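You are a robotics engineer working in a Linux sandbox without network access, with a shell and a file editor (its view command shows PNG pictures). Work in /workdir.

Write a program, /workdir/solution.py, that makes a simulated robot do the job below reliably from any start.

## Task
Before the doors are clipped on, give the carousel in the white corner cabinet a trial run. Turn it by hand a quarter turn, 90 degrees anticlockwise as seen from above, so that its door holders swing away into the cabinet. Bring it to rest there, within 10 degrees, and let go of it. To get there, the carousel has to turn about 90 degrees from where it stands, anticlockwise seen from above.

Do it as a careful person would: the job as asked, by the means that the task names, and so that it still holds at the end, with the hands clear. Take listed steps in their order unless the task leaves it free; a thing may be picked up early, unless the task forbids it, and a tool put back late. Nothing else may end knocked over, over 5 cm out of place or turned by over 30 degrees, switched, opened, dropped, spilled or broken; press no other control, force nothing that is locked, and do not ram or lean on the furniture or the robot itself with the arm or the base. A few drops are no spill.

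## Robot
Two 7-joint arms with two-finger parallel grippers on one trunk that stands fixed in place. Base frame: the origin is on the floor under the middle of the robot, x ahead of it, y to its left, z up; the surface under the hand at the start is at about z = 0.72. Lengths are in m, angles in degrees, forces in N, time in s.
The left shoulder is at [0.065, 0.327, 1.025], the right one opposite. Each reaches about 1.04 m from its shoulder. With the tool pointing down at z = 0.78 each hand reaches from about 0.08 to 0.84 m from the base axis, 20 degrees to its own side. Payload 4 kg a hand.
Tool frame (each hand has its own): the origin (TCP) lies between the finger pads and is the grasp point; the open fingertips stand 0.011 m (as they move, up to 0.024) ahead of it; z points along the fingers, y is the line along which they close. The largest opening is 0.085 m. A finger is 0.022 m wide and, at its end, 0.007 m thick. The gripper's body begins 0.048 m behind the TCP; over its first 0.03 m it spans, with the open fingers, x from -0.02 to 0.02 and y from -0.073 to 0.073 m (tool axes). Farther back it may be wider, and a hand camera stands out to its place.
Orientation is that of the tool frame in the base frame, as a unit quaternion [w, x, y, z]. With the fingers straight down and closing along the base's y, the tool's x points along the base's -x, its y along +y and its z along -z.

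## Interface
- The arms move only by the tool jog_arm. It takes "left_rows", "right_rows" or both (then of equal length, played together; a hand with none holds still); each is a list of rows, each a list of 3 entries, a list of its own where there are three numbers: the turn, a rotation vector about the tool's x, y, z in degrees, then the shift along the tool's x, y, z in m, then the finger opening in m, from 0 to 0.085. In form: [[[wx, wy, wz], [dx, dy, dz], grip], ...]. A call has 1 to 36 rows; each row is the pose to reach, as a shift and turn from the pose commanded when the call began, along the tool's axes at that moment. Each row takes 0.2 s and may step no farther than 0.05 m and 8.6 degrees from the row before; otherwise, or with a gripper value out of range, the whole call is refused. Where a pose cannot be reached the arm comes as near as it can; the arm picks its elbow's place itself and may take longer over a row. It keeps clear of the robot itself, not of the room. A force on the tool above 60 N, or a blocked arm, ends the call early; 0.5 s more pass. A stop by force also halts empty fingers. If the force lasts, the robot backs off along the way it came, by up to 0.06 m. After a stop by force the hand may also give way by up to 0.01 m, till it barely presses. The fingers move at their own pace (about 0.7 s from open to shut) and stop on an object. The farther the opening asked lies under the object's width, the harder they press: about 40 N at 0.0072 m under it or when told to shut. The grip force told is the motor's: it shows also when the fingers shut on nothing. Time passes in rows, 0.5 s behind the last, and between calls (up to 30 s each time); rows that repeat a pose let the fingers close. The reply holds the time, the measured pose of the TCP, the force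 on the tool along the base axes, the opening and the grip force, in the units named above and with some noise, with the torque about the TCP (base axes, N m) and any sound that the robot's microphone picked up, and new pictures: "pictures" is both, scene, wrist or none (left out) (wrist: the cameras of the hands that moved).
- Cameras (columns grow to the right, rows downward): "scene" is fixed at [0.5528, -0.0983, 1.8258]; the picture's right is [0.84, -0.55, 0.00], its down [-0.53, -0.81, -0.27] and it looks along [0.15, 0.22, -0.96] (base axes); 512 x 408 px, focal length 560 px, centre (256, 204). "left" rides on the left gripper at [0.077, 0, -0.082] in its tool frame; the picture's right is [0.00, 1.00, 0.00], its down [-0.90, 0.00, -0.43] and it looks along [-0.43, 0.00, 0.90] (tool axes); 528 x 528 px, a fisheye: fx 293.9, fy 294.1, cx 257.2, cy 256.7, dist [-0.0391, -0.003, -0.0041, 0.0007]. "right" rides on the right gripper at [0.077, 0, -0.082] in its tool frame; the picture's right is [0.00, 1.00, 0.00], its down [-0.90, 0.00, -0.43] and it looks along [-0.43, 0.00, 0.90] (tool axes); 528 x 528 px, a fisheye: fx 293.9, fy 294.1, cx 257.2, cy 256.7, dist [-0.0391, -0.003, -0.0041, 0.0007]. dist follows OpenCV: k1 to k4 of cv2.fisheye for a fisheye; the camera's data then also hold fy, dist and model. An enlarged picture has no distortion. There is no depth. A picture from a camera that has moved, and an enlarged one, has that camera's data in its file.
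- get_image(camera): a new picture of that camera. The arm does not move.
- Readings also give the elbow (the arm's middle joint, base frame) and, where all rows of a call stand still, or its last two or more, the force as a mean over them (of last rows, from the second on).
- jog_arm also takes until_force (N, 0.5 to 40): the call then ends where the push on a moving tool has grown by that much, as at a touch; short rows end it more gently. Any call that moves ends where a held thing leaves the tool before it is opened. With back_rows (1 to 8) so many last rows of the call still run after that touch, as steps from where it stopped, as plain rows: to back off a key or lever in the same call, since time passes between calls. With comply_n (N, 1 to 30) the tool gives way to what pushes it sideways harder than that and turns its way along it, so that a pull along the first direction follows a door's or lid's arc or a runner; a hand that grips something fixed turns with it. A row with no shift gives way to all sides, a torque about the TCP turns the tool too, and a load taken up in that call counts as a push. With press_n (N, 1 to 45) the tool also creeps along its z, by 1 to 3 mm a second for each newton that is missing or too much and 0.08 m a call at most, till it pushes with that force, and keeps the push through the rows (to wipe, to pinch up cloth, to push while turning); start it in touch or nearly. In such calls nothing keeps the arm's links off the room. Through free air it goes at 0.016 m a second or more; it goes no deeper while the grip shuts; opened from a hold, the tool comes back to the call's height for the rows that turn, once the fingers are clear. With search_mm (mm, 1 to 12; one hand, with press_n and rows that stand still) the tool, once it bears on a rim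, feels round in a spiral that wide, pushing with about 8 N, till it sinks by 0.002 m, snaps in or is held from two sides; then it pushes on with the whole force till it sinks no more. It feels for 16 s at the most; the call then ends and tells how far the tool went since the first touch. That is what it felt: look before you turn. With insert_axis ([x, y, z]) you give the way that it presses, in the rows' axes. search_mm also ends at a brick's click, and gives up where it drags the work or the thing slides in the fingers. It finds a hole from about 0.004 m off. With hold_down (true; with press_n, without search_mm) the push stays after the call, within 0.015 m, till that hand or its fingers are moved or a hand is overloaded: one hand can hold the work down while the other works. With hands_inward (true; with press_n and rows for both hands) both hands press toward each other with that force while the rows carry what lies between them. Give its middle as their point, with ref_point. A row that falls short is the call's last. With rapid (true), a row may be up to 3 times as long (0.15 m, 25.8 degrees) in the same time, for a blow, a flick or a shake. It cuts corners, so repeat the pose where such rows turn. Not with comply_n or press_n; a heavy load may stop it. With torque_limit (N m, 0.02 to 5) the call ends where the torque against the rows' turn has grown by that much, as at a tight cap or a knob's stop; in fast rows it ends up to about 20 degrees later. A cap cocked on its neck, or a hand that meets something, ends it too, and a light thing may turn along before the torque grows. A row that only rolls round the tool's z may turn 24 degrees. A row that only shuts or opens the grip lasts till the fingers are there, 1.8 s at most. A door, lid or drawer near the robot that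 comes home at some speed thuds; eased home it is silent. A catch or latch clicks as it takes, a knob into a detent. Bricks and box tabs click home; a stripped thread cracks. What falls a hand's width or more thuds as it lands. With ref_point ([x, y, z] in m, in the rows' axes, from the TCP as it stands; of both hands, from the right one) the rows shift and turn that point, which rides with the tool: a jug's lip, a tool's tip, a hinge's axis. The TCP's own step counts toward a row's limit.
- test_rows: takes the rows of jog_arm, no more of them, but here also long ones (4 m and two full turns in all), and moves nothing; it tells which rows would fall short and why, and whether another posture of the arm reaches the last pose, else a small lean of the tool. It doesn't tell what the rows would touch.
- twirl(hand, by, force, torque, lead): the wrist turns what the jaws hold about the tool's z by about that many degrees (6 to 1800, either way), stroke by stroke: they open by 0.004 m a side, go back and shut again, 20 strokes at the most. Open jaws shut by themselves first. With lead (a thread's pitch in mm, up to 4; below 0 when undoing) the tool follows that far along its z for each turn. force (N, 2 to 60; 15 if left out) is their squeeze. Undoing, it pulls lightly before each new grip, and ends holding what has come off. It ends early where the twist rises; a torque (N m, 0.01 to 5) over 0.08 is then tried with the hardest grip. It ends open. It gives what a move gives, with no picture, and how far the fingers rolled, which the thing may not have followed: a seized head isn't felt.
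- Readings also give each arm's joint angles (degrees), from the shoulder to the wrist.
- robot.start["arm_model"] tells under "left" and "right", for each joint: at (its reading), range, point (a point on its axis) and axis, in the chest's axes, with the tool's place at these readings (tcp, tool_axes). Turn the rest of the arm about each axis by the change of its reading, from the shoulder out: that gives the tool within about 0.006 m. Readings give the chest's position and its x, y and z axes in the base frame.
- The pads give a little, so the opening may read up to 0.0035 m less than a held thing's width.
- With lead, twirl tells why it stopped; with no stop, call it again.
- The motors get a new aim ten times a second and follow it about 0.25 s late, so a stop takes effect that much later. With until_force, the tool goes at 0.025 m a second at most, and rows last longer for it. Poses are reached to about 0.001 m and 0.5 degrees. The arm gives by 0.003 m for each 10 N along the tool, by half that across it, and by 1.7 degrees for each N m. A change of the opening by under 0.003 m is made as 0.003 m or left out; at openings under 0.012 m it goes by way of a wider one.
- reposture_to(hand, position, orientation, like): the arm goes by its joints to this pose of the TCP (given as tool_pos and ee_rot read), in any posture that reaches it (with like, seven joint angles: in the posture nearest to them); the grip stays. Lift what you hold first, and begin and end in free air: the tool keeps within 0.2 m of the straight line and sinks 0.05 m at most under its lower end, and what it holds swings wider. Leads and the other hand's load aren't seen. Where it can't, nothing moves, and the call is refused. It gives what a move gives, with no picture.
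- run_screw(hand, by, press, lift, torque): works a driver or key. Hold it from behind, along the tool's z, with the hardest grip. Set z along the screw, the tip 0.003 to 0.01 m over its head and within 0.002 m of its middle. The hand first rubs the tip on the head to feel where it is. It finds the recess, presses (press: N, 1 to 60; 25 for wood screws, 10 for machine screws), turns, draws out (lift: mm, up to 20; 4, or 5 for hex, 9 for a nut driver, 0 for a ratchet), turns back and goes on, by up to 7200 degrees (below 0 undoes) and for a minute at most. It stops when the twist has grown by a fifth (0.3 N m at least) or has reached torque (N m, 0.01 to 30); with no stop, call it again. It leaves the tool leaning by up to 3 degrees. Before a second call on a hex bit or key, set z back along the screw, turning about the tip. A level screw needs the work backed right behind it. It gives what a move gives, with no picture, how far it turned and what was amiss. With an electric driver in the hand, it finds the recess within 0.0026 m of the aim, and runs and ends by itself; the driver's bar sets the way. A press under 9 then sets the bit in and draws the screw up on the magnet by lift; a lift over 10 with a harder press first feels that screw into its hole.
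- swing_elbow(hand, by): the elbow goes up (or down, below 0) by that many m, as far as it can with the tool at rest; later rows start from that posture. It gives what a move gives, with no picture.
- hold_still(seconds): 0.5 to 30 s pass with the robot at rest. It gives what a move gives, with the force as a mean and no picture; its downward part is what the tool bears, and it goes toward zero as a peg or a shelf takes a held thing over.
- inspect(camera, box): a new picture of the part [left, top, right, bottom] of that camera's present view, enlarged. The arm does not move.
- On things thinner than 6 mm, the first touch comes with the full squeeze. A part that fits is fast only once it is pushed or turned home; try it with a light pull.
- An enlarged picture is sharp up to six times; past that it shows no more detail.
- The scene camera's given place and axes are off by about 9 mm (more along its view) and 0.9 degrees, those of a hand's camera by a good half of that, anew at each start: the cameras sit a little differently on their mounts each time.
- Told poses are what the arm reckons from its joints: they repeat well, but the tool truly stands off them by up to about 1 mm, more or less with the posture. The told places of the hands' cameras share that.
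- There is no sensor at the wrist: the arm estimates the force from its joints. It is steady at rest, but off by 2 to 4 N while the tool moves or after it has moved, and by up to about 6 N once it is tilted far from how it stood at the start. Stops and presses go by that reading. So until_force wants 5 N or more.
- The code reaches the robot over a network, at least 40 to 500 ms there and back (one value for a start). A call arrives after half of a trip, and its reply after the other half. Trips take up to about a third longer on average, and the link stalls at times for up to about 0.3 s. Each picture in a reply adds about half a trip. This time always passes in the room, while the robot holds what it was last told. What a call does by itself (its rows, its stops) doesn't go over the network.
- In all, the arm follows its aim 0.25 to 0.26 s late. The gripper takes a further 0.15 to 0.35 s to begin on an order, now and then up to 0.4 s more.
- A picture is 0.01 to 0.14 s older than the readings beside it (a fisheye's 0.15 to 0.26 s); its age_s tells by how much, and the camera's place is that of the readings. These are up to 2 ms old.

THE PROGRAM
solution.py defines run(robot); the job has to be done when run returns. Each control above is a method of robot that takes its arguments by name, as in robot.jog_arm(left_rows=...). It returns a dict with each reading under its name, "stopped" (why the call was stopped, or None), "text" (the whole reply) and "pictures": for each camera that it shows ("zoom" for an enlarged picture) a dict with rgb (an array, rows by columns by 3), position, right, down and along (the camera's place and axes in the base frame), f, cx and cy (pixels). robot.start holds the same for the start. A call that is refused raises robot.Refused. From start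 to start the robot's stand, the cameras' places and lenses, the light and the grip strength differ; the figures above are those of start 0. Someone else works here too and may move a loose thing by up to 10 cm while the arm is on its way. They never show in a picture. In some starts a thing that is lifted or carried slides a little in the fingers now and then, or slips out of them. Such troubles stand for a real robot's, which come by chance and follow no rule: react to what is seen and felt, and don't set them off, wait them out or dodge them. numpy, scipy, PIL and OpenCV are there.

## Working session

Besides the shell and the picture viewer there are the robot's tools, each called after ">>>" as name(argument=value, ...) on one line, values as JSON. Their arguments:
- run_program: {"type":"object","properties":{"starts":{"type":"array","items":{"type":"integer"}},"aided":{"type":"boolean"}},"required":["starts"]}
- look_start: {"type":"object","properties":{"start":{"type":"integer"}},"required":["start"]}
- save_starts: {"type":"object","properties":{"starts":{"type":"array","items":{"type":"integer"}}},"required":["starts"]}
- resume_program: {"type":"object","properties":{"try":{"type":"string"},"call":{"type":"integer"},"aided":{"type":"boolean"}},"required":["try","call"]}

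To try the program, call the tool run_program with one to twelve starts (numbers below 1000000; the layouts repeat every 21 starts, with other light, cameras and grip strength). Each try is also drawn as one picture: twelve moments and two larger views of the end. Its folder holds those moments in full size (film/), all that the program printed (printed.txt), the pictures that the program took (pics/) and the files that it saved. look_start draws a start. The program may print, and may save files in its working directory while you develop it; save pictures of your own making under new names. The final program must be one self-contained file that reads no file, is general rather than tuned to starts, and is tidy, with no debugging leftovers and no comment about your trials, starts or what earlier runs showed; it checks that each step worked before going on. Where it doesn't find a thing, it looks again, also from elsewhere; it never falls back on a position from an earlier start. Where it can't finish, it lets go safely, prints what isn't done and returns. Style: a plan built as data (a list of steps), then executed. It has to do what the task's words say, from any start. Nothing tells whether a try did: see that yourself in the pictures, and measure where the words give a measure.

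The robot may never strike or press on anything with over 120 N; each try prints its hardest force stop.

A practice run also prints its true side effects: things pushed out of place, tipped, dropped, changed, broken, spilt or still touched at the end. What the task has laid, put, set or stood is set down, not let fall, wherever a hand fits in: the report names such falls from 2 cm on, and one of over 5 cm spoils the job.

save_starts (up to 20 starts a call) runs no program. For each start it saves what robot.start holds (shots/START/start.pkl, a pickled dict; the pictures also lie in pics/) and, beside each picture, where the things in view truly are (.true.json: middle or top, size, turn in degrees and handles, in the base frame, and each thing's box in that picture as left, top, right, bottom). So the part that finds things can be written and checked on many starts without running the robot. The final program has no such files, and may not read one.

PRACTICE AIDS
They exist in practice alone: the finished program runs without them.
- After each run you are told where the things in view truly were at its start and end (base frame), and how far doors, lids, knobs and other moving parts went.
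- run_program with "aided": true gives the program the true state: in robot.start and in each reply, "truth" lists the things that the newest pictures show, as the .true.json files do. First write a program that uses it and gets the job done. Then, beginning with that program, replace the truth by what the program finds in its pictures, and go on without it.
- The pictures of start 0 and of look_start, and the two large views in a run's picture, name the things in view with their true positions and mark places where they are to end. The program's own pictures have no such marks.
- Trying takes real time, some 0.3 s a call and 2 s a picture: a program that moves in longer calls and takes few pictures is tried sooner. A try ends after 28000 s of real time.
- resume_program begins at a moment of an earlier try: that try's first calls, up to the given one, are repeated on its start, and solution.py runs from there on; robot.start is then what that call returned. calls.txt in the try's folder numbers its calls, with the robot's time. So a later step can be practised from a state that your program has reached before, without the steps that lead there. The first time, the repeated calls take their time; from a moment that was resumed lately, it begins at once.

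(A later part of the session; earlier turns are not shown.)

View /workdir/pics/big.png

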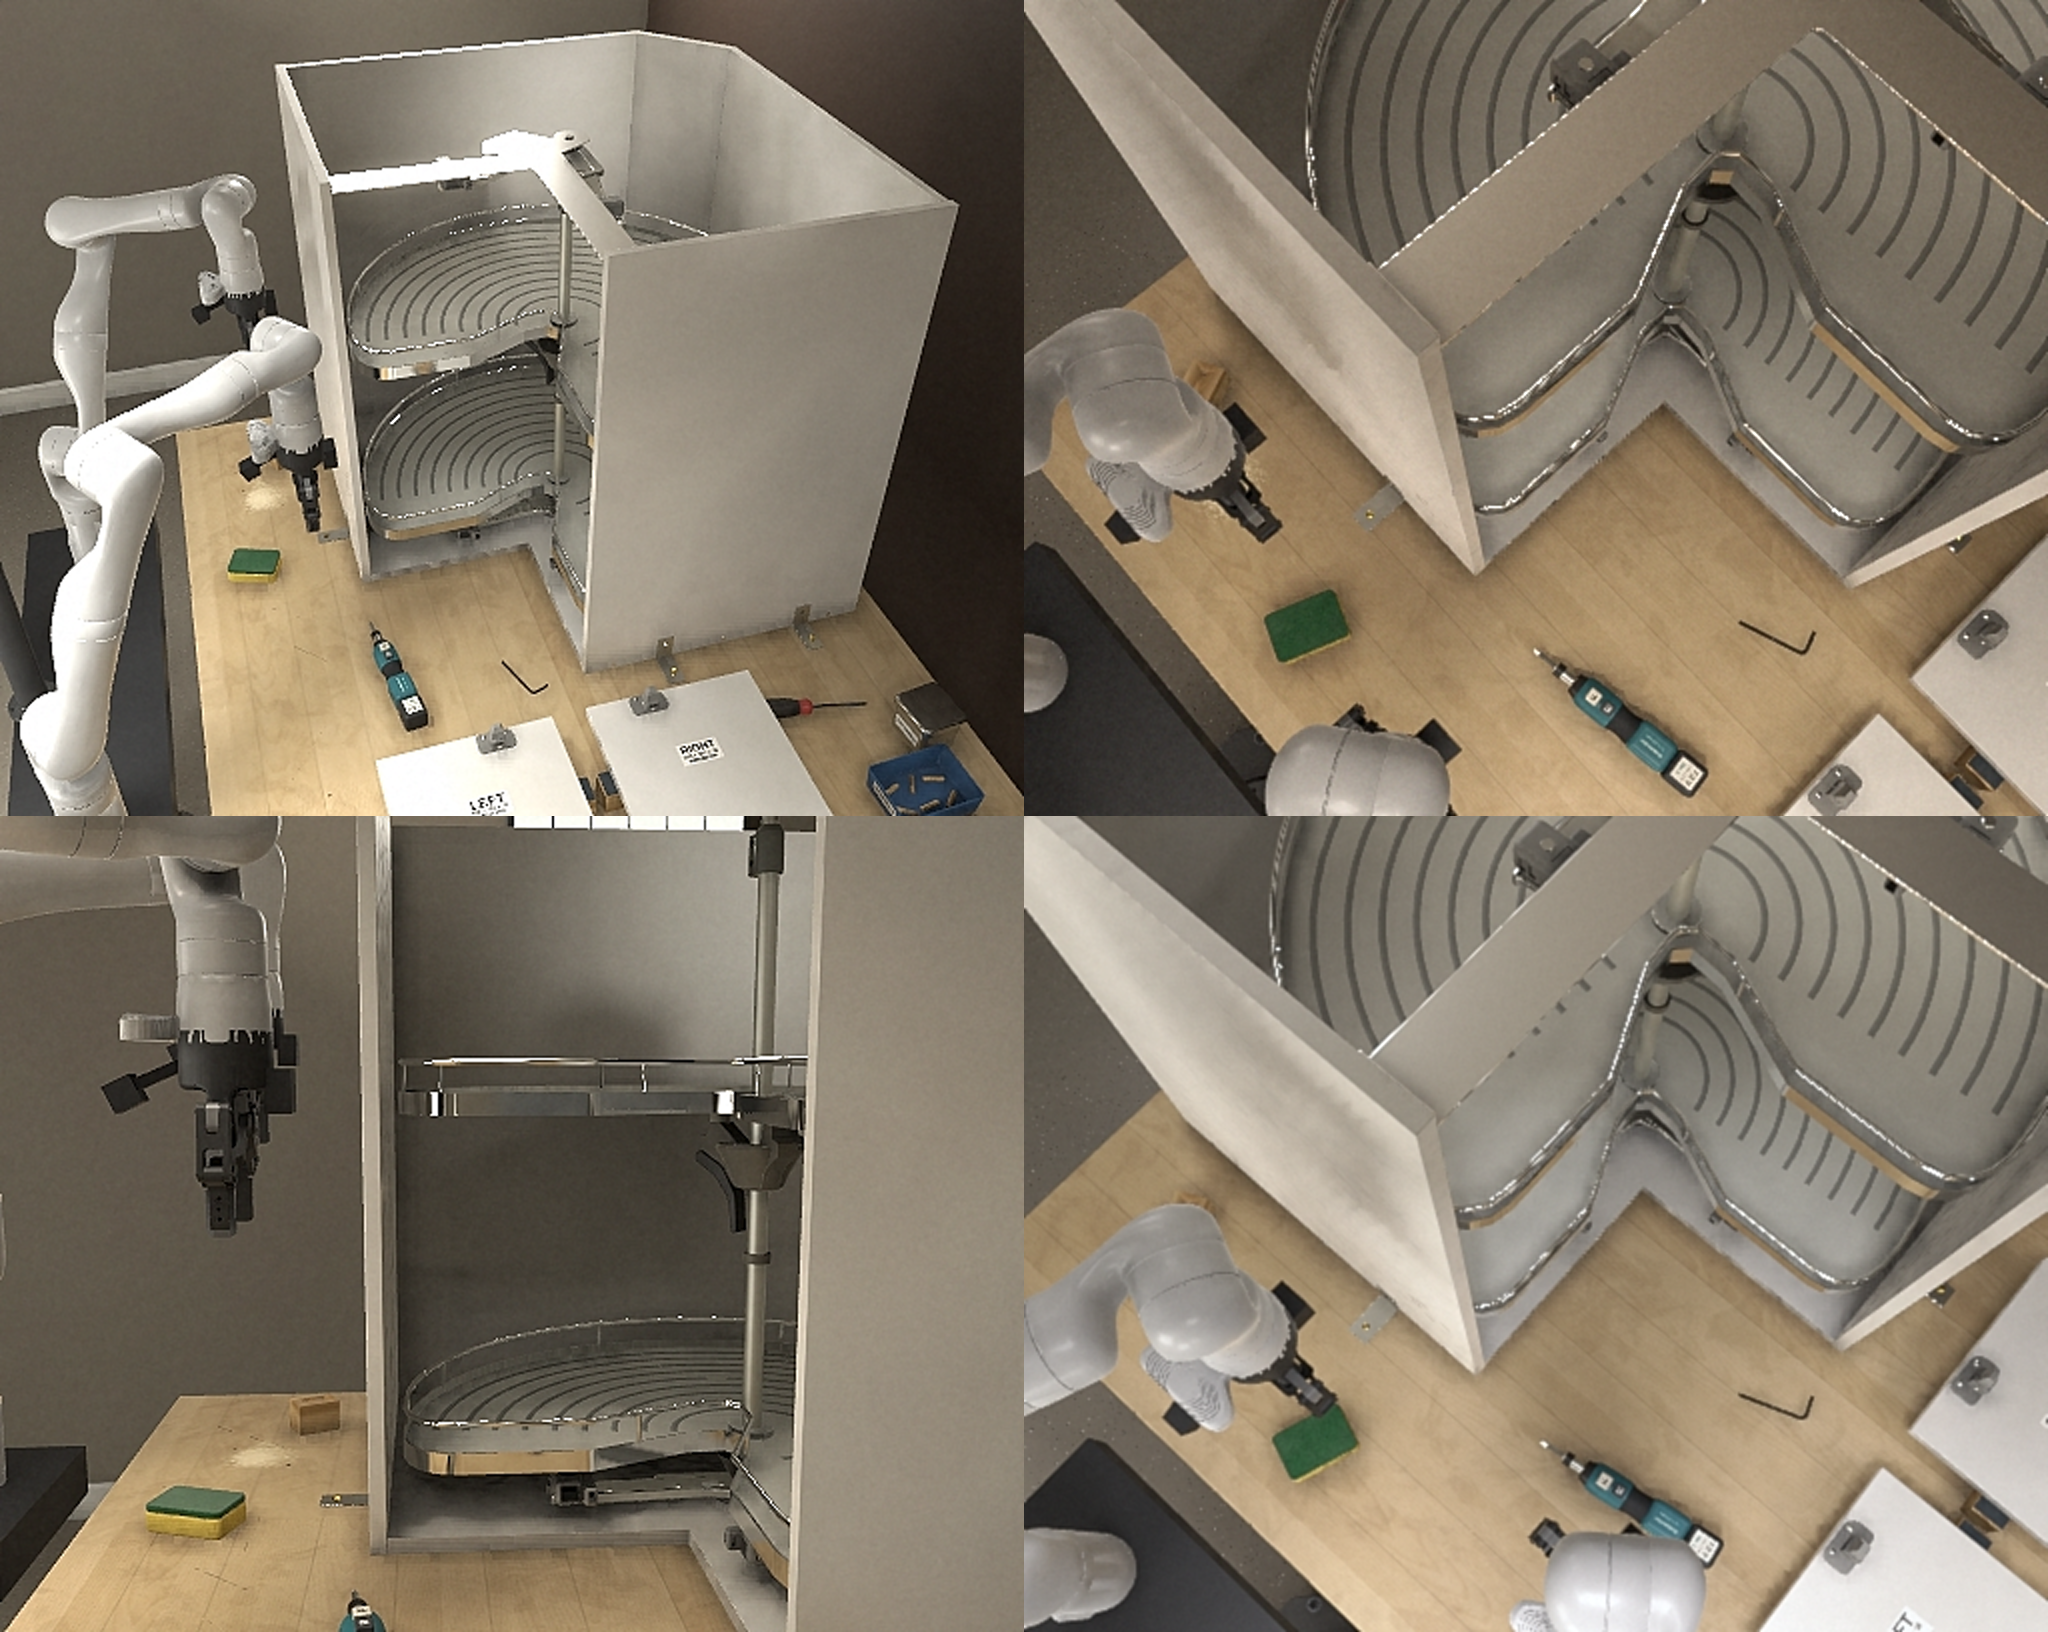

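```bash
cd /workdir; python3 -c "
import pickle,numpy as np
for s in range(40):
    d=pickle.load(open(f'shots/{s}/start.pkl','rb')); p=d['pictures']['right']
    print(s,d['right_joint angles'],d['right_ee_rot'],d['right_elbow'],p['rgb'].shape,p['f'],p['cx'],p['cy'],p.get('model'),p.get('dist'), d['right_grip_width'])
"
cat > solution.py <<'E'
import numpy as np, pickle
from scipy.spatial.transform import Rotation as Rot

def pose(r):
    w,x,y,z=r['right_ee_rot']
    return np.array(r['right_tool_pos']),Rot.from_quat([x,y,z,w])
def aim(az,pitch):
    a,p=np.radians([az,pitch])
    z=np.array([np.cos(a)*np.cos(p),np.sin(a)*np.cos(p),-np.sin(p)])
    y=np.array([np.sin(a),-np.cos(a),0])
    return Rot.from_matrix(np.c_[np.cross(y,z),y,z])
def rows_to(r,p,R,grip):
    p0,R0=pose(r)
    rv=(R0.inv()*R).as_rotvec(degrees=True); d=R0.inv().apply(np.array(p)-p0)
    n=int(max(2,np.ceil(np.linalg.norm(rv)/7),np.ceil(np.linalg.norm(d)/0.03)))
    return [[(rv*k/n).tolist(),(d*k/n).tolist(),grip] for k in range(1,n+1)]
def run(robot):
    r=robot.start
    out=[]
    def go(p,R,pic=True):
        nonlocal r
        rows=rows_to(r,p,R,0.085)
        print(robot.test_rows(right_rows=rows))
        r=robot.jog_arm(right_rows=rows)
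        print(r['text'])
        if pic:
            robot.hold_still(seconds=0.5)
            g=robot.get_image(camera='right')
            print(g.keys())
            out.append(g)
    p0,R0=pose(r)
    go([0.45,-0.25,1.2],R0*Rot.from_euler('z',120,degrees=True),False)
    go([0.50,-0.30,1.35],aim(45,15))
    go([0.52,-0.15,1.40],aim(30,15))
    go([0.68,-0.36,1.40],aim(58,15))
    go([0.62,-0.23,1.45],aim(45,15))
    go([0.60,-0.25,1.15],aim(45,0))
    go([0.60,-0.25,1.10],aim(45,-15))
    go([0.60,-0.12,1.15],aim(30,0))
    go([0.74,-0.28,1.15],aim(58,0))
    go([0.72,-0.13,1.32],aim(45,10))
    pickle.dump(out,open('views.pkl','wb'))
E
```

```text
0 [17.5, 20.2, -19.8, 68.9, 6.7, 92.0, 144.0] [0.0, 0.0, 1.0, 0.0] [0.1981, -0.292, 1.4201] (528, 528, 3) 293.9 257.2 256.7 fisheye [-0.0391 -0.003  -0.0041  0.0007] 0.0851
1 [18.0, 21.1, -20.7, 68.6, 7.3, 91.6, 142.8] [0.0, 0.0, 1.0, 0.0] [0.2038, -0.2888, 1.418] (528, 528, 3) 293.9 257.2 256.7 fisheye [-0.0391 -0.003  -0.0041  0.0007] 0.0852
2 [23.8, 22.1, -14.2, 66.9, 5.2, 91.5, 143.1] [0.0, 0.0, 1.0, 0.002] [0.2059, -0.2721, 1.4149] (528, 528, 3) 293.9 257.2 256.7 fisheye [-0.0391 -0.003  -0.0041  0.0007] 0.0851
3 [34.2, 3.6, 2.5, 75.0, -0.1, 101.2, 148.3] [0.001, 0.0, 1.0, 0.0] [0.0849, -0.3189, 1.4449] (528, 528, 3) 293.9 257.2 256.7 fisheye [-0.0391 -0.003  -0.0041  0.0007] 0.0851
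4 [25.4, 23.4, -14.1, 63.7, 5.5, 93.4, 141.9] [0.0, 0.002, 1.0, 0.001] [0.2121, -0.2642, 1.412] (528, 528, 3) 293.9 257.2 256.7 fisheye [-0.0391 -0.003  -0.0041  0.0007] 0.0851
5 [39.6, 12.5, 0.1, 70.2, 0.0, 97.4, 140.4] [-0.001, 0.0, 1.0, -0.001] [0.1331, -0.2759, 1.4361] (528, 528, 3) 293.9 257.2 256.7 fisheye [-0.0391 -0.003  -0.0041  0.0007] 0.085
6 [2.3, 16.8, -33.6, 71.5, 9.3, 94.2, 146.0] [0.001, 0.0, 1.0, 0.0] [0.1781, -0.332, 1.4291] (528, 528, 3) 293.9 257.2 256.7 fisheye [-0.0391 -0.003  -0.0041  0.0007] 0.0852
7 [37.4, 12.3, -2.2, 66.5, 0.5, 101.2, 140.5] [0.0, 0.0, 1.0, 0.0] [0.1342, -0.2799, 1.436] (528, 528, 3) 293.9 257.2 256.7 fisheye [-0.0391 -0.003  -0.0041  0.0007] 0.0852
8 [40.1, 13.3, -0.2, 67.7, 0.1, 98.9, 139.7] [0.001, 0.0, 1.0, 0.0] [0.1379, -0.2719, 1.4339] (528, 528, 3) 293.9 257.2 256.7 fisheye [-0.0391 -0.003  -0.0041  0.0007] 0.0853
9 [33.0, 8.8, -4.6, 78.7, 0.7, 92.5, 142.5] [0.0, 0.0, 1.0, 0.0] [0.1168, -0.3, 1.4411] (528, 528, 3) 293.9 257.2 256.7 fisheye [-0.0391 -0.003  -0.0041  0.0007] 0.0851
10 [38.4, 10.9, -0.1, 73.9, 0.0, 95.2, 141.5] [0.0, 0.0, 1.0, 0.0] [0.125, -0.285, 1.4381] (528, 528, 3) 293.9 257.2 256.7 fisheye [-0.0391 -0.003  -0.0041  0.0007] 0.0853
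11 [36.5, 11.2, -3.0, 75.2, 0.6, 93.5, 140.6] [0.001, 0.001, 1.0, 0.0] [0.129, -0.286, 1.438] (528, 528, 3) 293.9 257.2 256.7 fisheye [-0.0391 -0.003  -0.0041  0.0007] 0.0851
12 [28.7, 25.0, -11.5, 56.4, 4.9, 99.1, 141.6] [0.0, 0.0, 1.0, 0.0] [0.218, -0.2501, 1.4069] (528, 528, 3) 293.9 257.2 256.7 fisheye [-0.0391 -0.003  -0.0041  0.0007] 0.0853
13 [31.3, 7.5, -4.4, 71.0, 0.5, 101.5, 144.4] [0.0, 0.0, 1.0, 0.001] [0.1102, -0.306, 1.4421] (528, 528, 3) 293.9 257.2 256.7 fisheye [-0.0391 -0.003  -0.0041  0.0007] 0.0853
14 [9.3, 20.4, -29.7, 76.6, 10.0, 85.5, 141.8] [0.0, 0.0, 1.0, 0.0] [0.2031, -0.3129, 1.4202] (528, 528, 3) 293.9 257.2 256.7 fisheye [-0.0391 -0.003  -0.0041  0.0007] 0.0852
15 [36.5, 13.0, -4.1, 64.4, 1.0, 102.6, 139.7] [0.0, 0.0, 1.0, 0.0] [0.139, -0.2779, 1.4349] (528, 528, 3) 293.9 257.2 256.7 fisheye [-0.0391 -0.003  -0.0041  0.0007] 0.0851
16 [13.1, 18.9, -23.8, 69.5, 7.5, 93.0, 144.7] [0.0, 0.0, 1.0, 0.0] [0.1921, -0.3051, 1.4241] (528, 528, 3) 293.9 257.2 256.7 fisheye [-0.0391 -0.003  -0.0041  0.0007] 0.0851
17 [21.9, 23.4, -18.5, 70.6, 7.2, 87.1, 140.7] [0.0, 0.0, 1.0, 0.0] [0.216, -0.2741, 1.4119] (528, 528, 3) 293.9 257.2 256.7 fisheye [-0.0391 -0.003  -0.0041  0.0007] 0.0851
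18 [24.2, 22.5, -14.3, 65.0, 5.5, 93.1, 142.8] [0.001, 0.001, 1.0, 0.0] [0.208, -0.2701, 1.4139] (528, 528, 3) 293.9 257.2 256.7 fisheye [-0.0391 -0.003  -0.0041  0.0007] 0.0853
19 [1.8, 18.6, -36.3, 76.1, 10.9, 88.7, 143.1] [0.0, 0.0, 1.0, 0.0] [0.1911, -0.3321, 1.4251] (528, 528, 3) 293.9 257.2 256.7 fisheye [-0.0391 -0.003  -0.0041  0.0007] 0.0852
20 [17.7, 21.7, -22.2, 67.0, 8.1, 92.7, 141.8] [0.001, 0.002, 1.0, 0.0] [0.2081, -0.2891, 1.417] (528, 528, 3) 293.9 257.2 256.7 fisheye [-0.0391 -0.003  -0.0041  0.0007] 0.0853
21 [36.2, 8.6, -0.1, 73.4, 0.0, 97.8, 143.7] [0.002, 0.0, 1.0, 0.001] [0.1138, -0.2971, 1.441] (528, 528, 3) 293.9 257.2 256.7 fisheye [-0.0391 -0.003  -0.0041  0.0007] 0.0852
22 [38.5, 15.9, -5.4, 80.2, 1.5, 83.9, 136.1] [0.0, 0.0, 1.0, 0.0] [0.1531, -0.2628, 1.43] (528, 528, 3) 293.9 257.2 256.7 fisheye [-0.0391 -0.003  -0.0041  0.0007] 0.0852
23 [7.9, 18.8, -29.7, 72.7, 9.1, 90.7, 143.8] [0.0, 0.0, 1.0, 0.001] [0.1918, -0.318, 1.4239] (528, 528, 3) 293.9 257.2 256.7 fisheye [-0.0391 -0.003  -0.0041  0.0007] 0.0853
24 [-1.8, 14.0, -33.4, 77.1, 7.6, 91.2, 149.4] [0.0, 0.0, 1.0, 0.0] [0.1581, -0.34, 1.4339] (528, 528, 3) 293.9 257.2 256.7 fisheye [-0.0391 -0.003  -0.0041  0.0007] 0.0852
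25 [8.7, 19.2, -29.3, 73.9, 9.3, 89.1, 143.3] [0.0, 0.0, 1.0, 0.0] [0.195, -0.3158, 1.4229] (528, 528, 3) 293.9 257.2 256.7 fisheye [-0.0391 -0.003  -0.0041  0.0007] 0.0853
26 [24.2, 22.7, -14.6, 65.1, 5.5, 92.9, 142.5] [0.0, 0.001, 1.0, 0.001] [0.2089, -0.269, 1.4141] (528, 528, 3) 293.9 257.2 256.7 fisheye [-0.0391 -0.003  -0.0041  0.0007] 0.0851
27 [38.8, 10.0, 1.2, 76.3, -0.2, 93.6, 142.3] [0.0, 0.0, 1.0, 0.001] [0.121, -0.288, 1.439] (528, 528, 3) 293.9 257.2 256.7 fisheye [-0.0391 -0.003  -0.0041  0.0007] 0.0851
28 [43.5, 16.6, 0.5, 79.2, -0.2, 84.2, 137.0] [0.0, 0.0, 1.0, 0.0] [0.151, -0.251, 1.4281] (528, 528, 3) 293.9 257.2 256.7 fisheye [-0.0391 -0.003  -0.0041  0.0007] 0.0853
29 [-1.6, 17.6, -38.6, 76.4, 10.8, 89.7, 144.2] [0.0, 0.0, 1.0, 0.0] [0.1829, -0.3399, 1.4271] (528, 528, 3) 293.9 257.2 256.7 fisheye [-0.0391 -0.003  -0.0041  0.0007] 0.0852
30 [34.2, 8.0, -2.2, 78.4, 0.3, 93.6, 143.6] [0.0, 0.0, 1.0, 0.0] [0.1109, -0.3019, 1.4419] (528, 528, 3) 293.9 257.2 256.7 fisheye [-0.0391 -0.003  -0.0041  0.0007] 0.0852
31 [13.6, 20.9, -26.1, 70.2, 9.0, 90.8, 141.9] [0.0, 0.001, 1.0, 0.0] [0.205, -0.301, 1.4189] (528, 528, 3) 293.9 257.2 256.7 fisheye [-0.0391 -0.003  -0.0041  0.0007] 0.0852
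32 [0.8, 16.5, -34.3, 77.0, 9.4, 89.2, 145.9] [0.001, 0.0, 1.0, -0.001] [0.1762, -0.335, 1.429] (528, 528, 3) 293.9 257.2 256.7 fisheye [-0.0391 -0.003  -0.0041  0.0007] 0.0851
33 [23.9, 22.9, -15.4, 65.7, 6.0, 92.2, 142.1] [-0.001, 0.0, 1.0, -0.001] [0.2109, -0.269, 1.413] (528, 528, 3) 293.9 257.2 256.7 fisheye [-0.0391 -0.003  -0.0041  0.0007] 0.0851
34 [37.1, 11.3, -1.9, 70.7, 0.4, 98.0, 141.1] [0.0, 0.001, 1.0, 0.0] [0.129, -0.2849, 1.4368] (528, 528, 3) 293.9 257.2 256.7 fisheye [-0.0391 -0.003  -0.0041  0.0007] 0.0852
35 [39.5, 15.9, -4.0, 80.3, 1.1, 83.9, 136.5] [0.0, 0.0, 1.0, 0.0] [0.1519, -0.2611, 1.43] (528, 528, 3) 293.9 257.2 256.7 fisheye [-0.0391 -0.003  -0.0041  0.0007] 0.0852
36 [-1.9, 18.9, -39.9, 80.7, 12.0, 84.7, 142.4] [0.0, 0.0, 1.0, 0.0] [0.1919, -0.341, 1.424] (528, 528, 3) 293.9 257.2 256.7 fisheye [-0.0391 -0.003  -0.0041  0.0007] 0.0853
37 [18.6, 21.4, -20.2, 69.9, 7.2, 89.9, 142.5] [0.0, 0.0, 1.0, 0.0] [0.205, -0.287, 1.4171] (528, 528, 3) 293.9 257.2 256.7 fisheye [-0.0391 -0.003  -0.0041  0.0007] 0.0851
38 [10.9, 20.7, -28.2, 76.0, 9.7, 85.6, 141.7] [0.0, 0.0, 1.0, 0.0] [0.204, -0.309, 1.4188] (528, 528, 3) 293.9 257.2 256.7 fisheye [-0.0391 -0.003  -0.0041  0.0007] 0.0851
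39 [20.2, 22.4, -19.0, 72.1, 7.1, 86.6, 141.6] [0.001, 0.001, 1.0, 0.0] [0.2099, -0.2812, 1.415] (528, 528, 3) 293.9 257.2 256.7 fisheye [-0.0391 -0.003  -0.0041  0.0007] 0.0851
```

>>> run_program(starts=[0], aided=true)

```text
start 0: the program ran to its end; ended at 44 s after 38 calls; force stops 0; side effects: none; picture: runs/004_start0/film.png
truly, at the start (base frame, m): carousel middle [1.01, 0.163, 0.882], turned to 0.0 degrees (shut 0.0, open 360.0); screwdriver forward button middle [0.554, -0.17, 0.763], slid to -0.0 (shut 0.0, open 0.003); screwdriver reverse button middle [0.557, -0.192, 0.763], slid to -0.0 (shut 0.0, open 0.003); sponge middle [0.35, 0.14, 0.736]; screwdriver bit holder middle [0.547, -0.12, 0.741], turned to 0.0 degrees (shut 0.0, open 360.0); cordless screwdriver middle [0.56, -0.214, 0.741], turned 8.0 degrees; batten offcut middle [0.45, 0.48, 0.741], turned -65.0 degrees; screwdriver battery middle [0.571, -0.29, 0.741], turned 8.0 degrees
truly, at the end (base frame, m): carousel middle [1.01, 0.163, 0.882], turned to 0.0 degrees (shut 0.0, open 360.0); upper right door holder middle [0.958, -0.077, 1.54], turned to -0.0 degrees (shut 0.0, open 19.0); upper left door holder middle [0.773, 0.108, 1.541], turned to -0.0 degrees (shut 0.0, open 19.0); sponge middle [0.35, 0.14, 0.736]; batten offcut middle [0.45, 0.48, 0.741], turned -65.0 degrees; tray clamp lever middle [0.96, 0.173, 1.104], turned to 0.0 degrees (shut 0.0, open 70.0); upper carousel tray middle [1.022, 0.172, 1.19], slid to -0.0 (shut 0.0, open 0.12)
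truly, parts that move: carousel turns from 0 (shut) to 360 (open) degrees: 0 at the start, 0 to 0 on the way, 0 at the end; screwdriver forward button slides from 0 (shut) to 3 (open) mm: -0 at the start, -0 to -0 on the way, -0 at the end; screwdriver reverse button slides from 0 (shut) to 3 (open) mm: -0 at the start, -0 to -0 on the way, -0 at the end; screwdriver bit holder turns from 0 (shut) to 360 (open) degrees: 0 at the start, 0 to 0 on the way, 0 at the end; upper left door holder turns from 0 (shut) to 19 (open) degrees: -0 at the start, -0 to -0 on the way, -0 at the end; upper right door holder turns from 0 (shut) to 19 (open) degrees: -0 at the start, -0 to -0 on the way, -0 at the end; end bracket screw slides from 0 (shut) to 21 (open) mm: -0 at the start, -0 to -0 on the way, -0 at the end; tray clamp lever turns from 0 (shut) to 70 (open) degrees: 0 at the start, 0 to 0 on the way, 0 at the end
 -0.4, 0.27]
right_grip_width: 0.0851
right_finger_force: 0.0
right_joint angles: [-22.4, 44.6, 0.1, 78.4, -94.7, 81.9, 123.3]
right_elbow: [0.331, -0.448, 1.324]
right joints allow a turn about the tool's z of: [290.0, -50.0]
chest position: [0.0, 0.0, 1.0248]
chest axes: [[1.0, 0.0, 0.0], [0.0, 1.0, 0.0], [0.0, 0.0, 1.0]]
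dict_keys(['stopped', 'text', 'taken', 'truth', 'pictures'])
{'stopped': None, 'text': 'every row is in reach', 'every row is in reach': '', 'truth': [{'name': 'carousel', 'centre': [1.01, 0.163, 0.882], 'handles': [[0.71, 0.062, 0.857], [0.912, -0.14, 0.857]], 'moves': 'turns', 'axis': [0.0, 0.0, 1.0], 'pivot': [0.99, 0.14, 0.75], 'now': 0.0, 'shut_open': [0.0, 360.0]}, {'name': 'sponge', 'centre': [0.35, 0.14, 0.736], 'corners': [[0.402, 0.153, 0.723], [0.318, 0.183, 0.723], [0.298, 0.127, 0.723], [0.382, 0.096, 0.737]], 'top_z': 0.752}, {'name': 'hex key', 'centre': [0.79, -0.27, 0.722], 'size': [0.095, 0.036, 0.005], 'yaw': -70.0, 'tilt': 0, 'foot_top_z': [0.72, 0.725], 'handles': [[0.772, -0.266, 0.722]]}, {'name': 'screwdriver reverse button', 'centre': [0.557, -0.192, 0.763], 'moves': 'slides', 'axis': [0.0, 0.0, -1.0], 'now': -0.0, 'shut_open': [0.0, 0.003]}, {'name': 'batten offcut', 'centre': [0.45, 0.48, 0.741], 'size': [0.045, 0.06, 0.043], 'yaw': -65.0, 'tilt': 0, 'foot_top_z': [0.72, 0.763]}, {'name': 'screwdriver battery', 'centre': [0.571, -0.29, 0.741], 'size': [0.042, 0.042, 0.09], 'yaw': 8.0, 'tilt': 90, 'foot_top_z': [0.72, 0.762]}, {'name': 'screwdriver forward button', 'centre': [0.554, -0.17, 0.763], 'moves': 'slides', 'axis': [0.0, 0.0, -1.0], 'now': -0.0, 'shut_open': [0.0, 0.003]}], 'pictures': {}}
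clock: 42.1
left_tool_pos: [0.3875, 0.2477, 1.1103]
left_ee_rot: [0.001, 0.002, 1.0, -0.002]
left_force: [-0.7, 0.2, 2.0]
left_moment: [-0.01, -0.07, 0.08]
left_grip_width: 0.0851
left_finger_force: 0.0
left_joint angles: [122.0, -23.0, 81.7, 93.0, 22.6, 90.3, 139.5]
left_elbow: [0.153, 0.459, 1.4151]
right_tool_pos: [0.7195, -0.1307, 1.3218]
right_ee_rot: [-0.245, 0.706, 0.291, 0.597]
right_force: [1.6, 2.7, -0.4]
right_moment: [-0.27, -0.21, 0.15]
right_grip_width: 0.0851
right_finger_force: 0.1
right_joint angles: [-1.6, 18.4, 0.8, 81.0, -85.9, 46.4, 93.9]
right_elbow: [0.193, -0.3389, 1.4241]
right joints allow a turn about the tool's z of: [270.0, -80.0]
chest position: [0.0, 0.0, 1.0248]
chest axes: [[1.0, 0.0, 0.0], [0.0, 1.0, 0.0], [0.0, 0.0, 1.0]]
dict_keys(['stopped', 'text', 'taken', 'truth', 'pictures'])
```

```bash
cd /workdir; ls runs/004_start0 runs/004_start0/pics; cat runs/004_start0/calls.txt | cut -c1-150 | head -12; grep -E "^right_(joint|elbow|tool|force)" runs/004_start0/printed.txt; python3 -c "
import pickle,cv2,numpy as np
v=pickle.load(open('runs/004_start0/views.pkl','rb'))
a=[g['pictures']['right']['rgb'][:,:,::-1] for g in v]
cv2.imwrite('pics/v.png',np.vstack([np.hstack(a[i*3:i*3+3]) for i in range(3)]))
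T={}
for g in v:
    for t in g['truth']: T[t['name']]=t
for t in T.values(): print(t)
print(v[0]['text'])
"
```

```text
runs/004_start0:
calls.txt
film
film.png
pics
printed.txt
solution.py
views.pkl

runs/004_start0/pics:
000_left.json
000_left.png
000_right.json
000_right.png
000_scene.json
000_scene.png
007_right.json
007_right.png
012_right.json
012_right.png
016_right.json
016_right.png
021_right.json
021_right.png
026_right.json
026_right.png
030_right.json
030_right.png
035_right.json
035_right.png
040_right.json
040_right.png
045_right.json
045_right.png
1 0.2 s test_rows
2 4.5 s jog_arm
3 4.8 s test_rows
4 7.8 s jog_arm
5 9.1 s hold_still
6 9.4 s get_image
7 9.9 s test_rows
8 11.9 s jog_arm
9 13.2 s hold_still
10 13.5 s get_image
11 13.9 s test_rows
12 16.7 s jog_arm
right_tool_pos: [0.4496, -0.2505, 1.2003]
right_force: [0.9, 2.1, -0.7]
right_joint angles: [12.9, 12.5, 2.3, 63.9, -0.6, 103.5, 48.9]
right_elbow: [0.15, -0.3149, 1.4359]
right_tool_pos: [0.5012, -0.2997, 1.3503]
right_force: [0.5, 0.3, -0.7]
right_joint angles: [-13.7, -3.6, 23.0, 95.9, -73.6, 81.6, 90.4]
right_elbow: [0.0351, -0.33, 1.445]
right_tool_pos: [0.5204, -0.1499, 1.3992]
right_force: [1.1, 1.3, -0.4]
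right_joint angles: [-10.3, -14.9, -12.0, 95.7, -52.7, 36.8, 50.9]
right_elbow: [-0.0489, -0.3158, 1.4311]
right_tool_pos: [0.6792, -0.36, 1.4004]
right_force: [-1.0, 1.1, -0.4]
right_joint angles: [-28.2, 36.0, 11.0, 32.6, -83.7, 97.7, 69.4]
right_elbow: [0.2761, -0.4521, 1.3649]
right_tool_pos: [0.6196, -0.2299, 1.4499]
right_force: [1.3, 0.1, -0.2]
right_joint angles: [-9.4, 8.6, 11.0, 65.3, -69.3, 71.2, 66.7]
right_elbow: [0.1219, -0.3459, 1.4411]
right_tool_pos: [0.5999, -0.2497, 1.1504]
right_force: [-0.7, -0.2, 1.1]
right_joint angles: [-15.5, 23.9, 10.4, 121.7, -108.8, 82.1, 145.8]
right_elbow: [0.224, -0.3811, 1.4091]
right_tool_pos: [0.5999, -0.2509, 1.1011]
right_force: [0.4, 1.9, -1.7]
right_joint angles: [-18.3, 43.7, 5.2, 124.8, -116.4, 103.5, 167.8]
right_elbow: [0.335, -0.427, 1.3279]
right_tool_pos: [0.6003, -0.1198, 1.1486]
right_force: [0.6, -0.1, 0.9]
right_joint angles: [10.3, 17.9, -1.4, 133.9, -159.4, 63.1, 170.4]
right_elbow: [0.188, -0.312, 1.4251]
right_tool_pos: [0.7405, -0.2797, 1.1502]
right_force: [0.1, 1.0, -1.1]
right_joint angles: [-22.4, 44.6, 0.1, 78.4, -94.7, 81.9, 123.3]
right_elbow: [0.331, -0.448, 1.324]
right_tool_pos: [0.7195, -0.1307, 1.3218]
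right_force: [1.6, 2.7, -0.4]
right_joint angles: [-1.6, 18.4, 0.8, 81.0, -85.9, 46.4, 93.9]
right_elbow: [0.193, -0.3389, 1.4241]
{'name': 'carousel', 'centre': [1.01, 0.163, 0.882], 'handles': [[0.71, 0.062, 0.857], [0.912, -0.14, 0.857]], 'moves': 'turns', 'axis': [0.0, 0.0, 1.0], 'pivot': [0.99, 0.14, 0.75], 'now': 0.0, 'shut_open': [0.0, 360.0]}
{'name': 'sponge', 'centre': [0.35, 0.14, 0.736], 'corners': [[0.402, 0.153, 0.723], [0.318, 0.183, 0.723], [0.298, 0.127, 0.723], [0.382, 0.096, 0.737]], 'top_z': 0.752}
{'name': 'batten offcut', 'centre': [0.45, 0.48, 0.741], 'size': [0.045, 0.06, 0.043], 'yaw': -65.0, 'tilt': 0, 'foot_top_z': [0.72, 0.763]}
{'name': 'upper left door holder', 'centre': [0.773, 0.108, 1.541], 'moves': 'turns', 'axis': [0.0, 0.0, 1.0], 'pivot': [0.768, 0.13, 1.54], 'now': -0.0, 'shut_open': [0.0, 19.0]}
{'name': 'upper right door holder', 'centre': [0.958, -0.077, 1.54], 'moves': 'turns', 'axis': [0.0, 0.0, -1.0], 'pivot': [0.98, -0.082, 1.54], 'now': -0.0, 'shut_open': [0.0, 19.0]}
{'name': 'screwdriver reverse button', 'centre': [0.557, -0.192, 0.763], 'moves': 'slides', 'axis': [0.0, 0.0, -1.0], 'now': -0.0, 'shut_open': [0.0, 0.003]}
{'name': 'screwdriver forward button', 'centre': [0.554, -0.17, 0.763], 'moves': 'slides', 'axis': [0.0, 0.0, -1.0], 'now': -0.0, 'shut_open': [0.0, 0.003]}
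{'name': 'screwdriver battery', 'centre': [0.571, -0.29, 0.741], 'size': [0.042, 0.042, 0.09], 'yaw': 8.0, 'tilt': 90, 'foot_top_z': [0.72, 0.762]}
{'name': 'cordless screwdriver', 'centre': [0.56, -0.214, 0.741], 'size': [0.042, 0.042, 0.15], 'yaw': 8.0, 'tilt': 90, 'foot_top_z': [0.72, 0.762]}
{'name': 'screwdriver bit holder', 'centre': [0.547, -0.12, 0.741], 'moves': 'turns', 'axis': [0.14, -0.99, 0.0], 'pivot': [0.55, -0.14, 0.741], 'now': 0.0, 'shut_open': [0.0, 360.0]}
{'name': 'hex key', 'centre': [0.79, -0.27, 0.722], 'size': [0.095, 0.036, 0.005], 'yaw': -70.0, 'tilt': 0, 'foot_top_z': [0.72, 0.725], 'handles': [[0.772, -0.266, 0.722]]}
{'name': 'end bracket screw', 'centre': [0.502, 0.2, 0.724], 'moves': 'slides', 'axis': [0.0, 0.0, 1.0], 'now': -0.0, 'shut_open': [0.0, 0.021]}
{'name': 'tray clamp lever', 'centre': [0.96, 0.173, 1.104], 'handles': [[0.972, 0.16, 1.062]], 'moves': 'turns', 'axis': [0.74, 0.67, 0.0], 'pivot': [0.941, 0.195, 1.136], 'now': 0.0, 'shut_open': [0.0, 70.0]}
{'name': 'upper carousel tray', 'centre': [1.022, 0.172, 1.19], 'handles': [[0.71, 0.062, 1.242], [0.912, -0.14, 1.242]], 'moves': 'slides', 'axis': [0.0, 0.0, 1.0], 'now': -0.0, 'shut_open': [0.0, 0.12]}
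taken
```

View /workdir/pics/v.png

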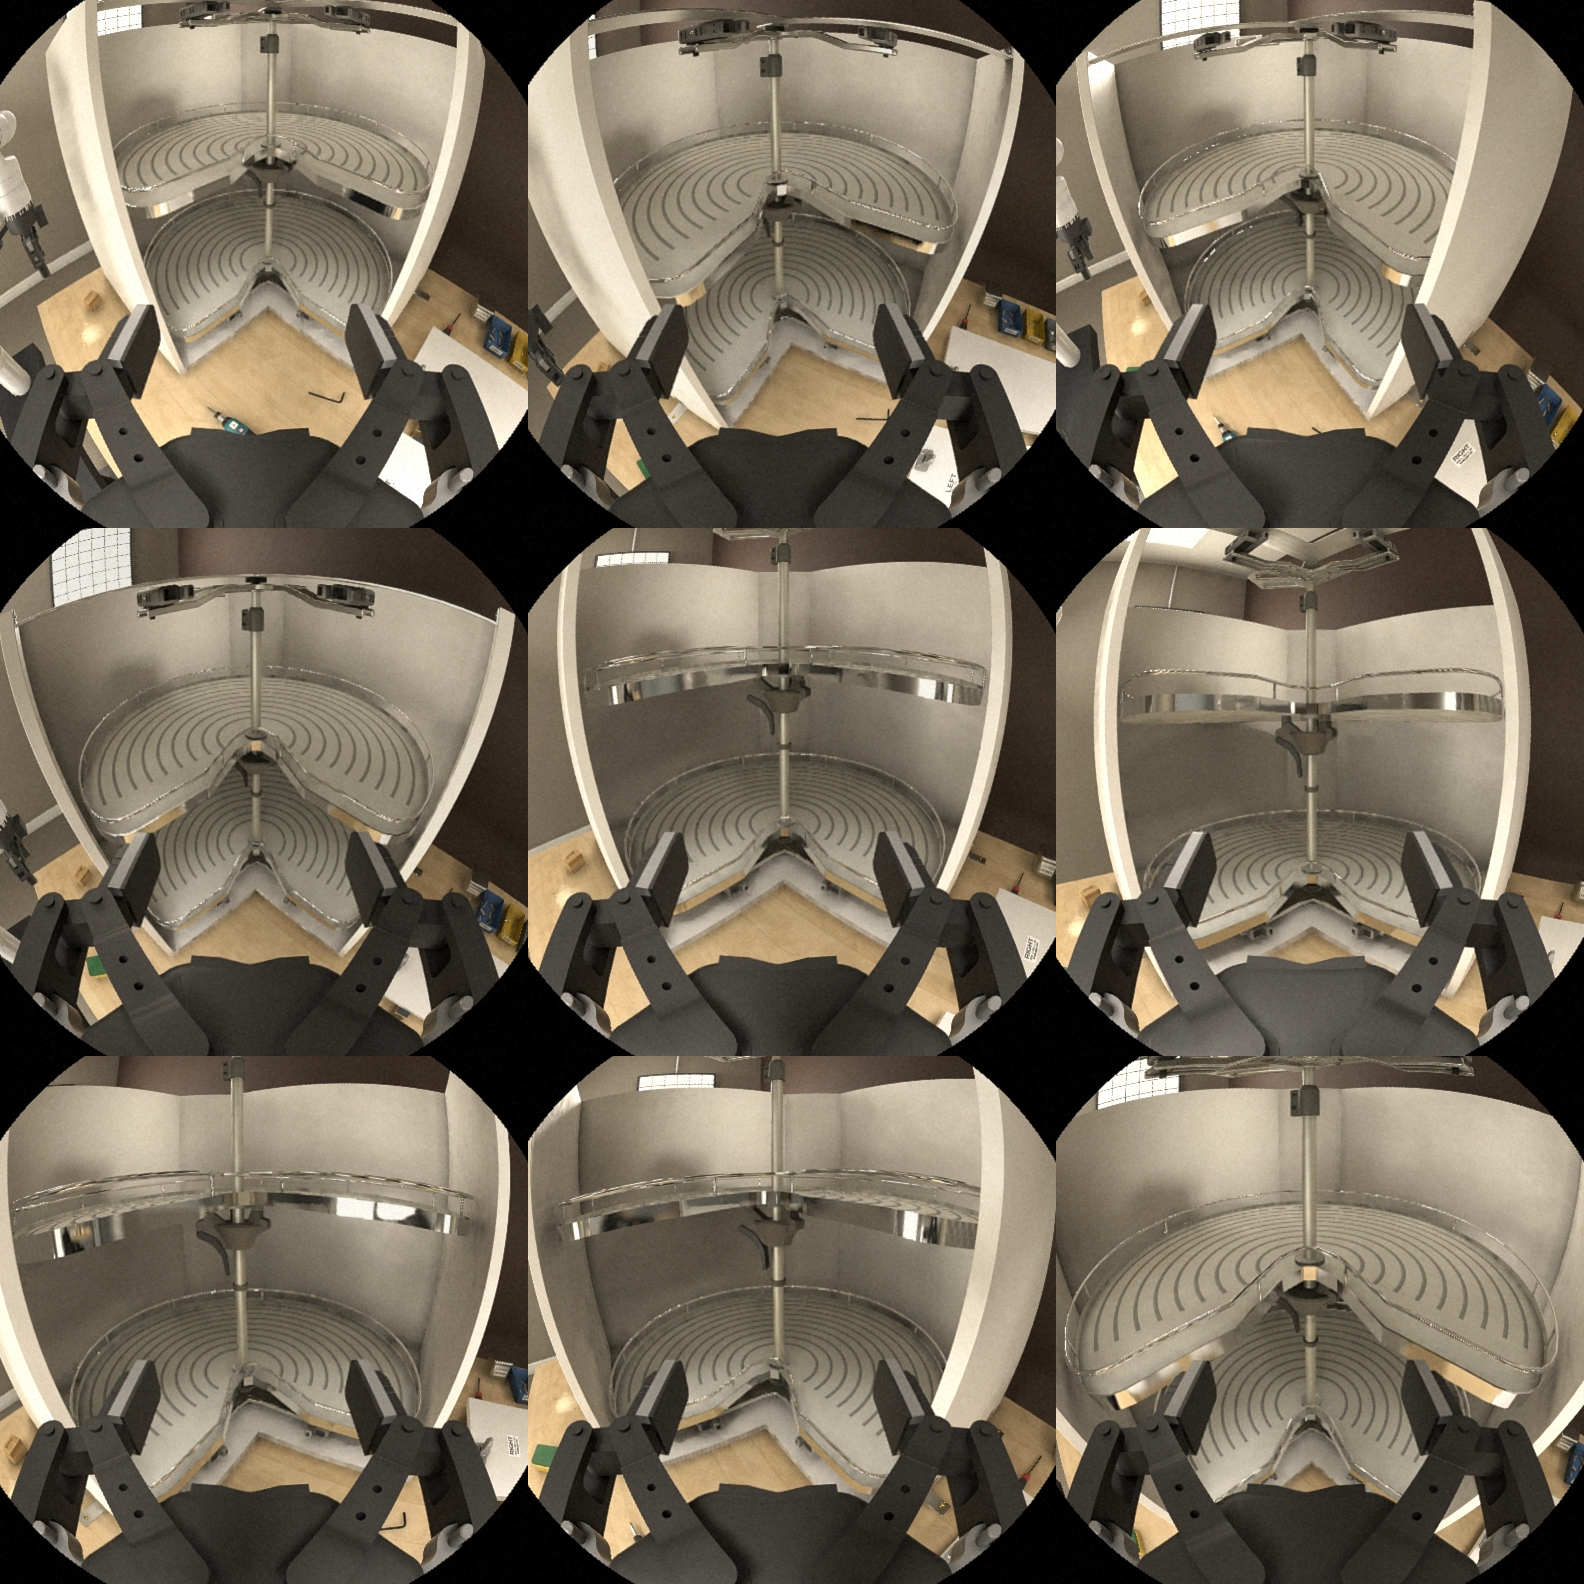

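View /workdir/runs/004_start0/film.png

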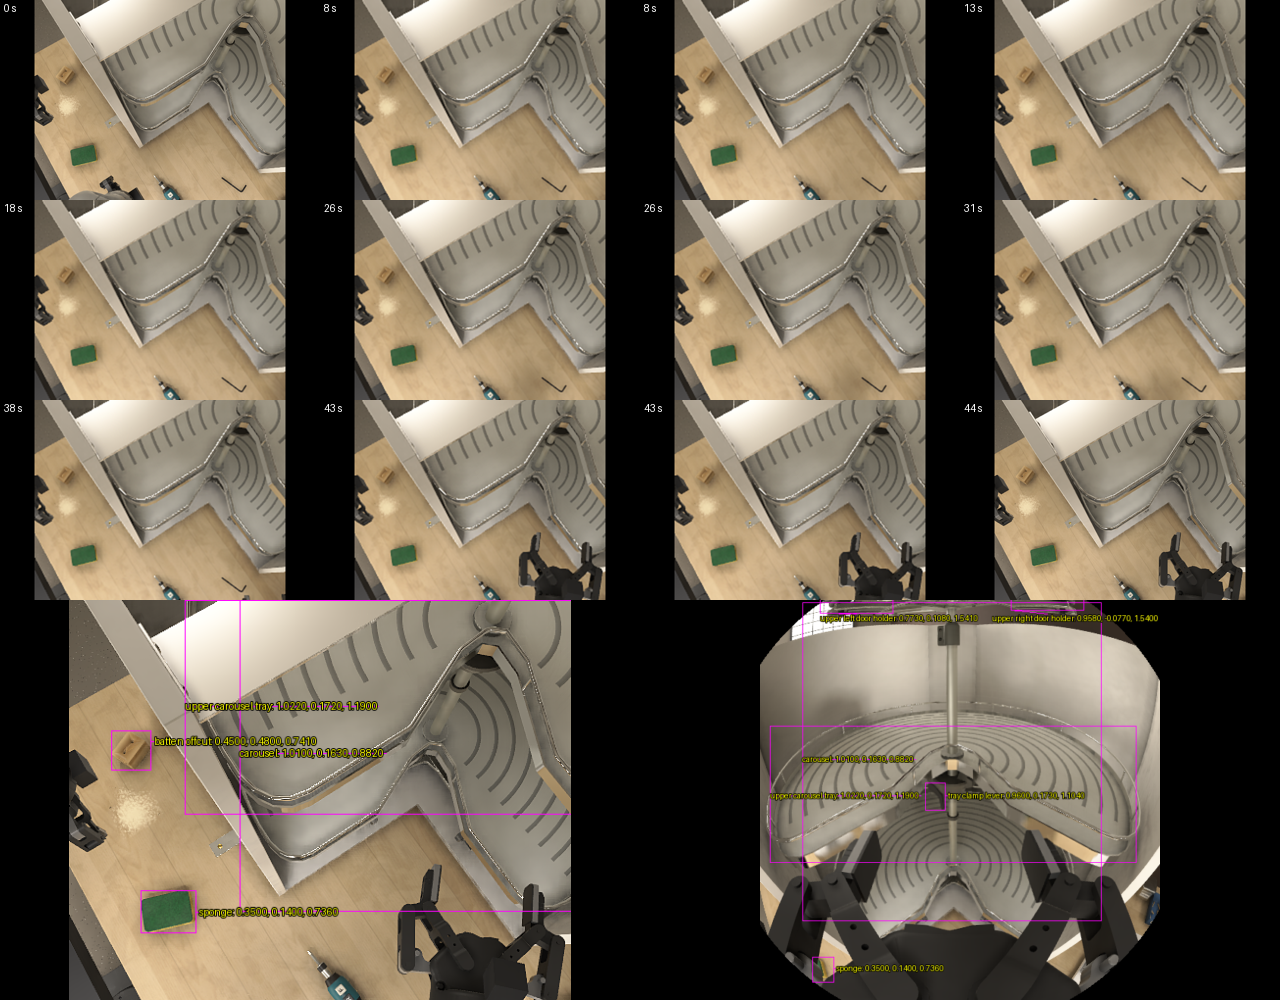

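```bash
cd /workdir; cat > geo.py <<'E'
import pickle,cv2,numpy as np
def project(c,P):
    d=np.asarray(P,float)-c['position']
    x,y,z=d@c['right'],d@c['down'],d@c['along']
    if c.get('model')=='fisheye':
        r=np.maximum(np.hypot(x,y),1e-9); t=np.arctan2(r,z); k=c['dist']
        td=t*(1+k[0]*t**2+k[1]*t**4+k[2]*t**6+k[3]*t**8)
        return np.stack([c['cx']+c['f']*td*x/r,c['cy']+c['fy']*td*y/r],-1)
    return np.stack([c['cx']+c['f']*x/z,c['cy']+c['f']*y/z],-1)
def samp(c,P,im=None):
    uv=project(c,P).astype(np.float32)
    return cv2.remap(c['rgb'] if im is None else im,uv[...,0],uv[...,1],cv2.INTER_CUBIC)
def ortho(c,piv,z,h=0.5,res=0.001):
    g=np.arange(-h,h,res)
    X,Y=np.meshgrid(piv[0]+g,piv[1]-g)
    return samp(c,np.stack([X,Y,np.full_like(X,z)],-1))
E
python3 - <<'E'
from geo import *
v=[g['pictures']['right'] for g in pickle.load(open('runs/004_start0/views.pkl','rb'))]
piv=(0.99,0.14)
def hp(im):
    g=cv2.cvtColor(im,cv2.COLOR_RGB2GRAY).astype(np.float32)
    return cv2.GaussianBlur(g,(0,0),2)-cv2.GaussianBlur(g,(0,0),8)
for z in np.arange(1.19,1.23,0.002):
    o=[hp(ortho(v[i],piv,z)) for i in (1,2,3,8)]
    s=lambda a:np.r_[a[350:520,150:400].ravel(),a[600:850,480:650].ravel()]
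    print(round(z,3),np.corrcoef([s(a) for a in o])[np.triu_indices(4,1)].round(2))
ims=[]
for i,z in ((3,1.208),(8,1.208),(3,1.242),(3,0.738)):
    o=ortho(v[i],piv,z)[:,:,::-1].copy()
    for k in range(0,1000,100):
        cv2.line(o,(k,0),(k,999),(0,200,255),1); cv2.line(o,(0,k),(999,k),(0,200,255),1)
    cv2.circle(o,(500,500),410,(0,0,255),1)
    ims.append(o)
cv2.imwrite('pics/o.png',np.vstack([np.hstack(ims[:2]),np.hstack(ims[2:])]))
E
```

```text
1.19 [-0.27  0.13  0.26  0.03 -0.01  0.6 ]
1.192 [-0.25  0.29  0.4   0.17  0.07  0.67]
1.194 [-0.14  0.47  0.55  0.33  0.18  0.74]
1.196 [0.09 0.63 0.69 0.49 0.32 0.79]
1.198 [0.36 0.76 0.77 0.63 0.46 0.81]
1.2 [0.6  0.84 0.78 0.72 0.56 0.79]
1.202 [0.7  0.85 0.71 0.76 0.59 0.76]
1.204 [0.61 0.81 0.58 0.74 0.55 0.69]
1.206 [0.37 0.7  0.43 0.67 0.46 0.6 ]
1.208 [0.08 0.55 0.3  0.55 0.35 0.48]
1.21 [-0.16  0.38  0.2   0.41  0.26  0.36]
1.212 [-0.29  0.18  0.15  0.25  0.2   0.24]
1.214 [-0.31  0.    0.14  0.11  0.18  0.13]
1.216 [-0.28 -0.15  0.14 -0.02  0.19  0.04]
1.218 [-0.24 -0.26  0.15 -0.11  0.21 -0.03]
1.22 [-0.24 -0.33  0.14 -0.17  0.22 -0.08]
1.222 [-0.27 -0.36  0.12 -0.21  0.21 -0.1 ]
1.224 [-0.32 -0.37  0.08 -0.24  0.18 -0.12]
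1.226 [-0.32 -0.35  0.06 -0.25  0.14 -0.13]
1.228 [-0.19 -0.33  0.08 -0.26  0.12 -0.14]
1.23 [ 0.07 -0.32  0.15 -0.27  0.14 -0.16]
```

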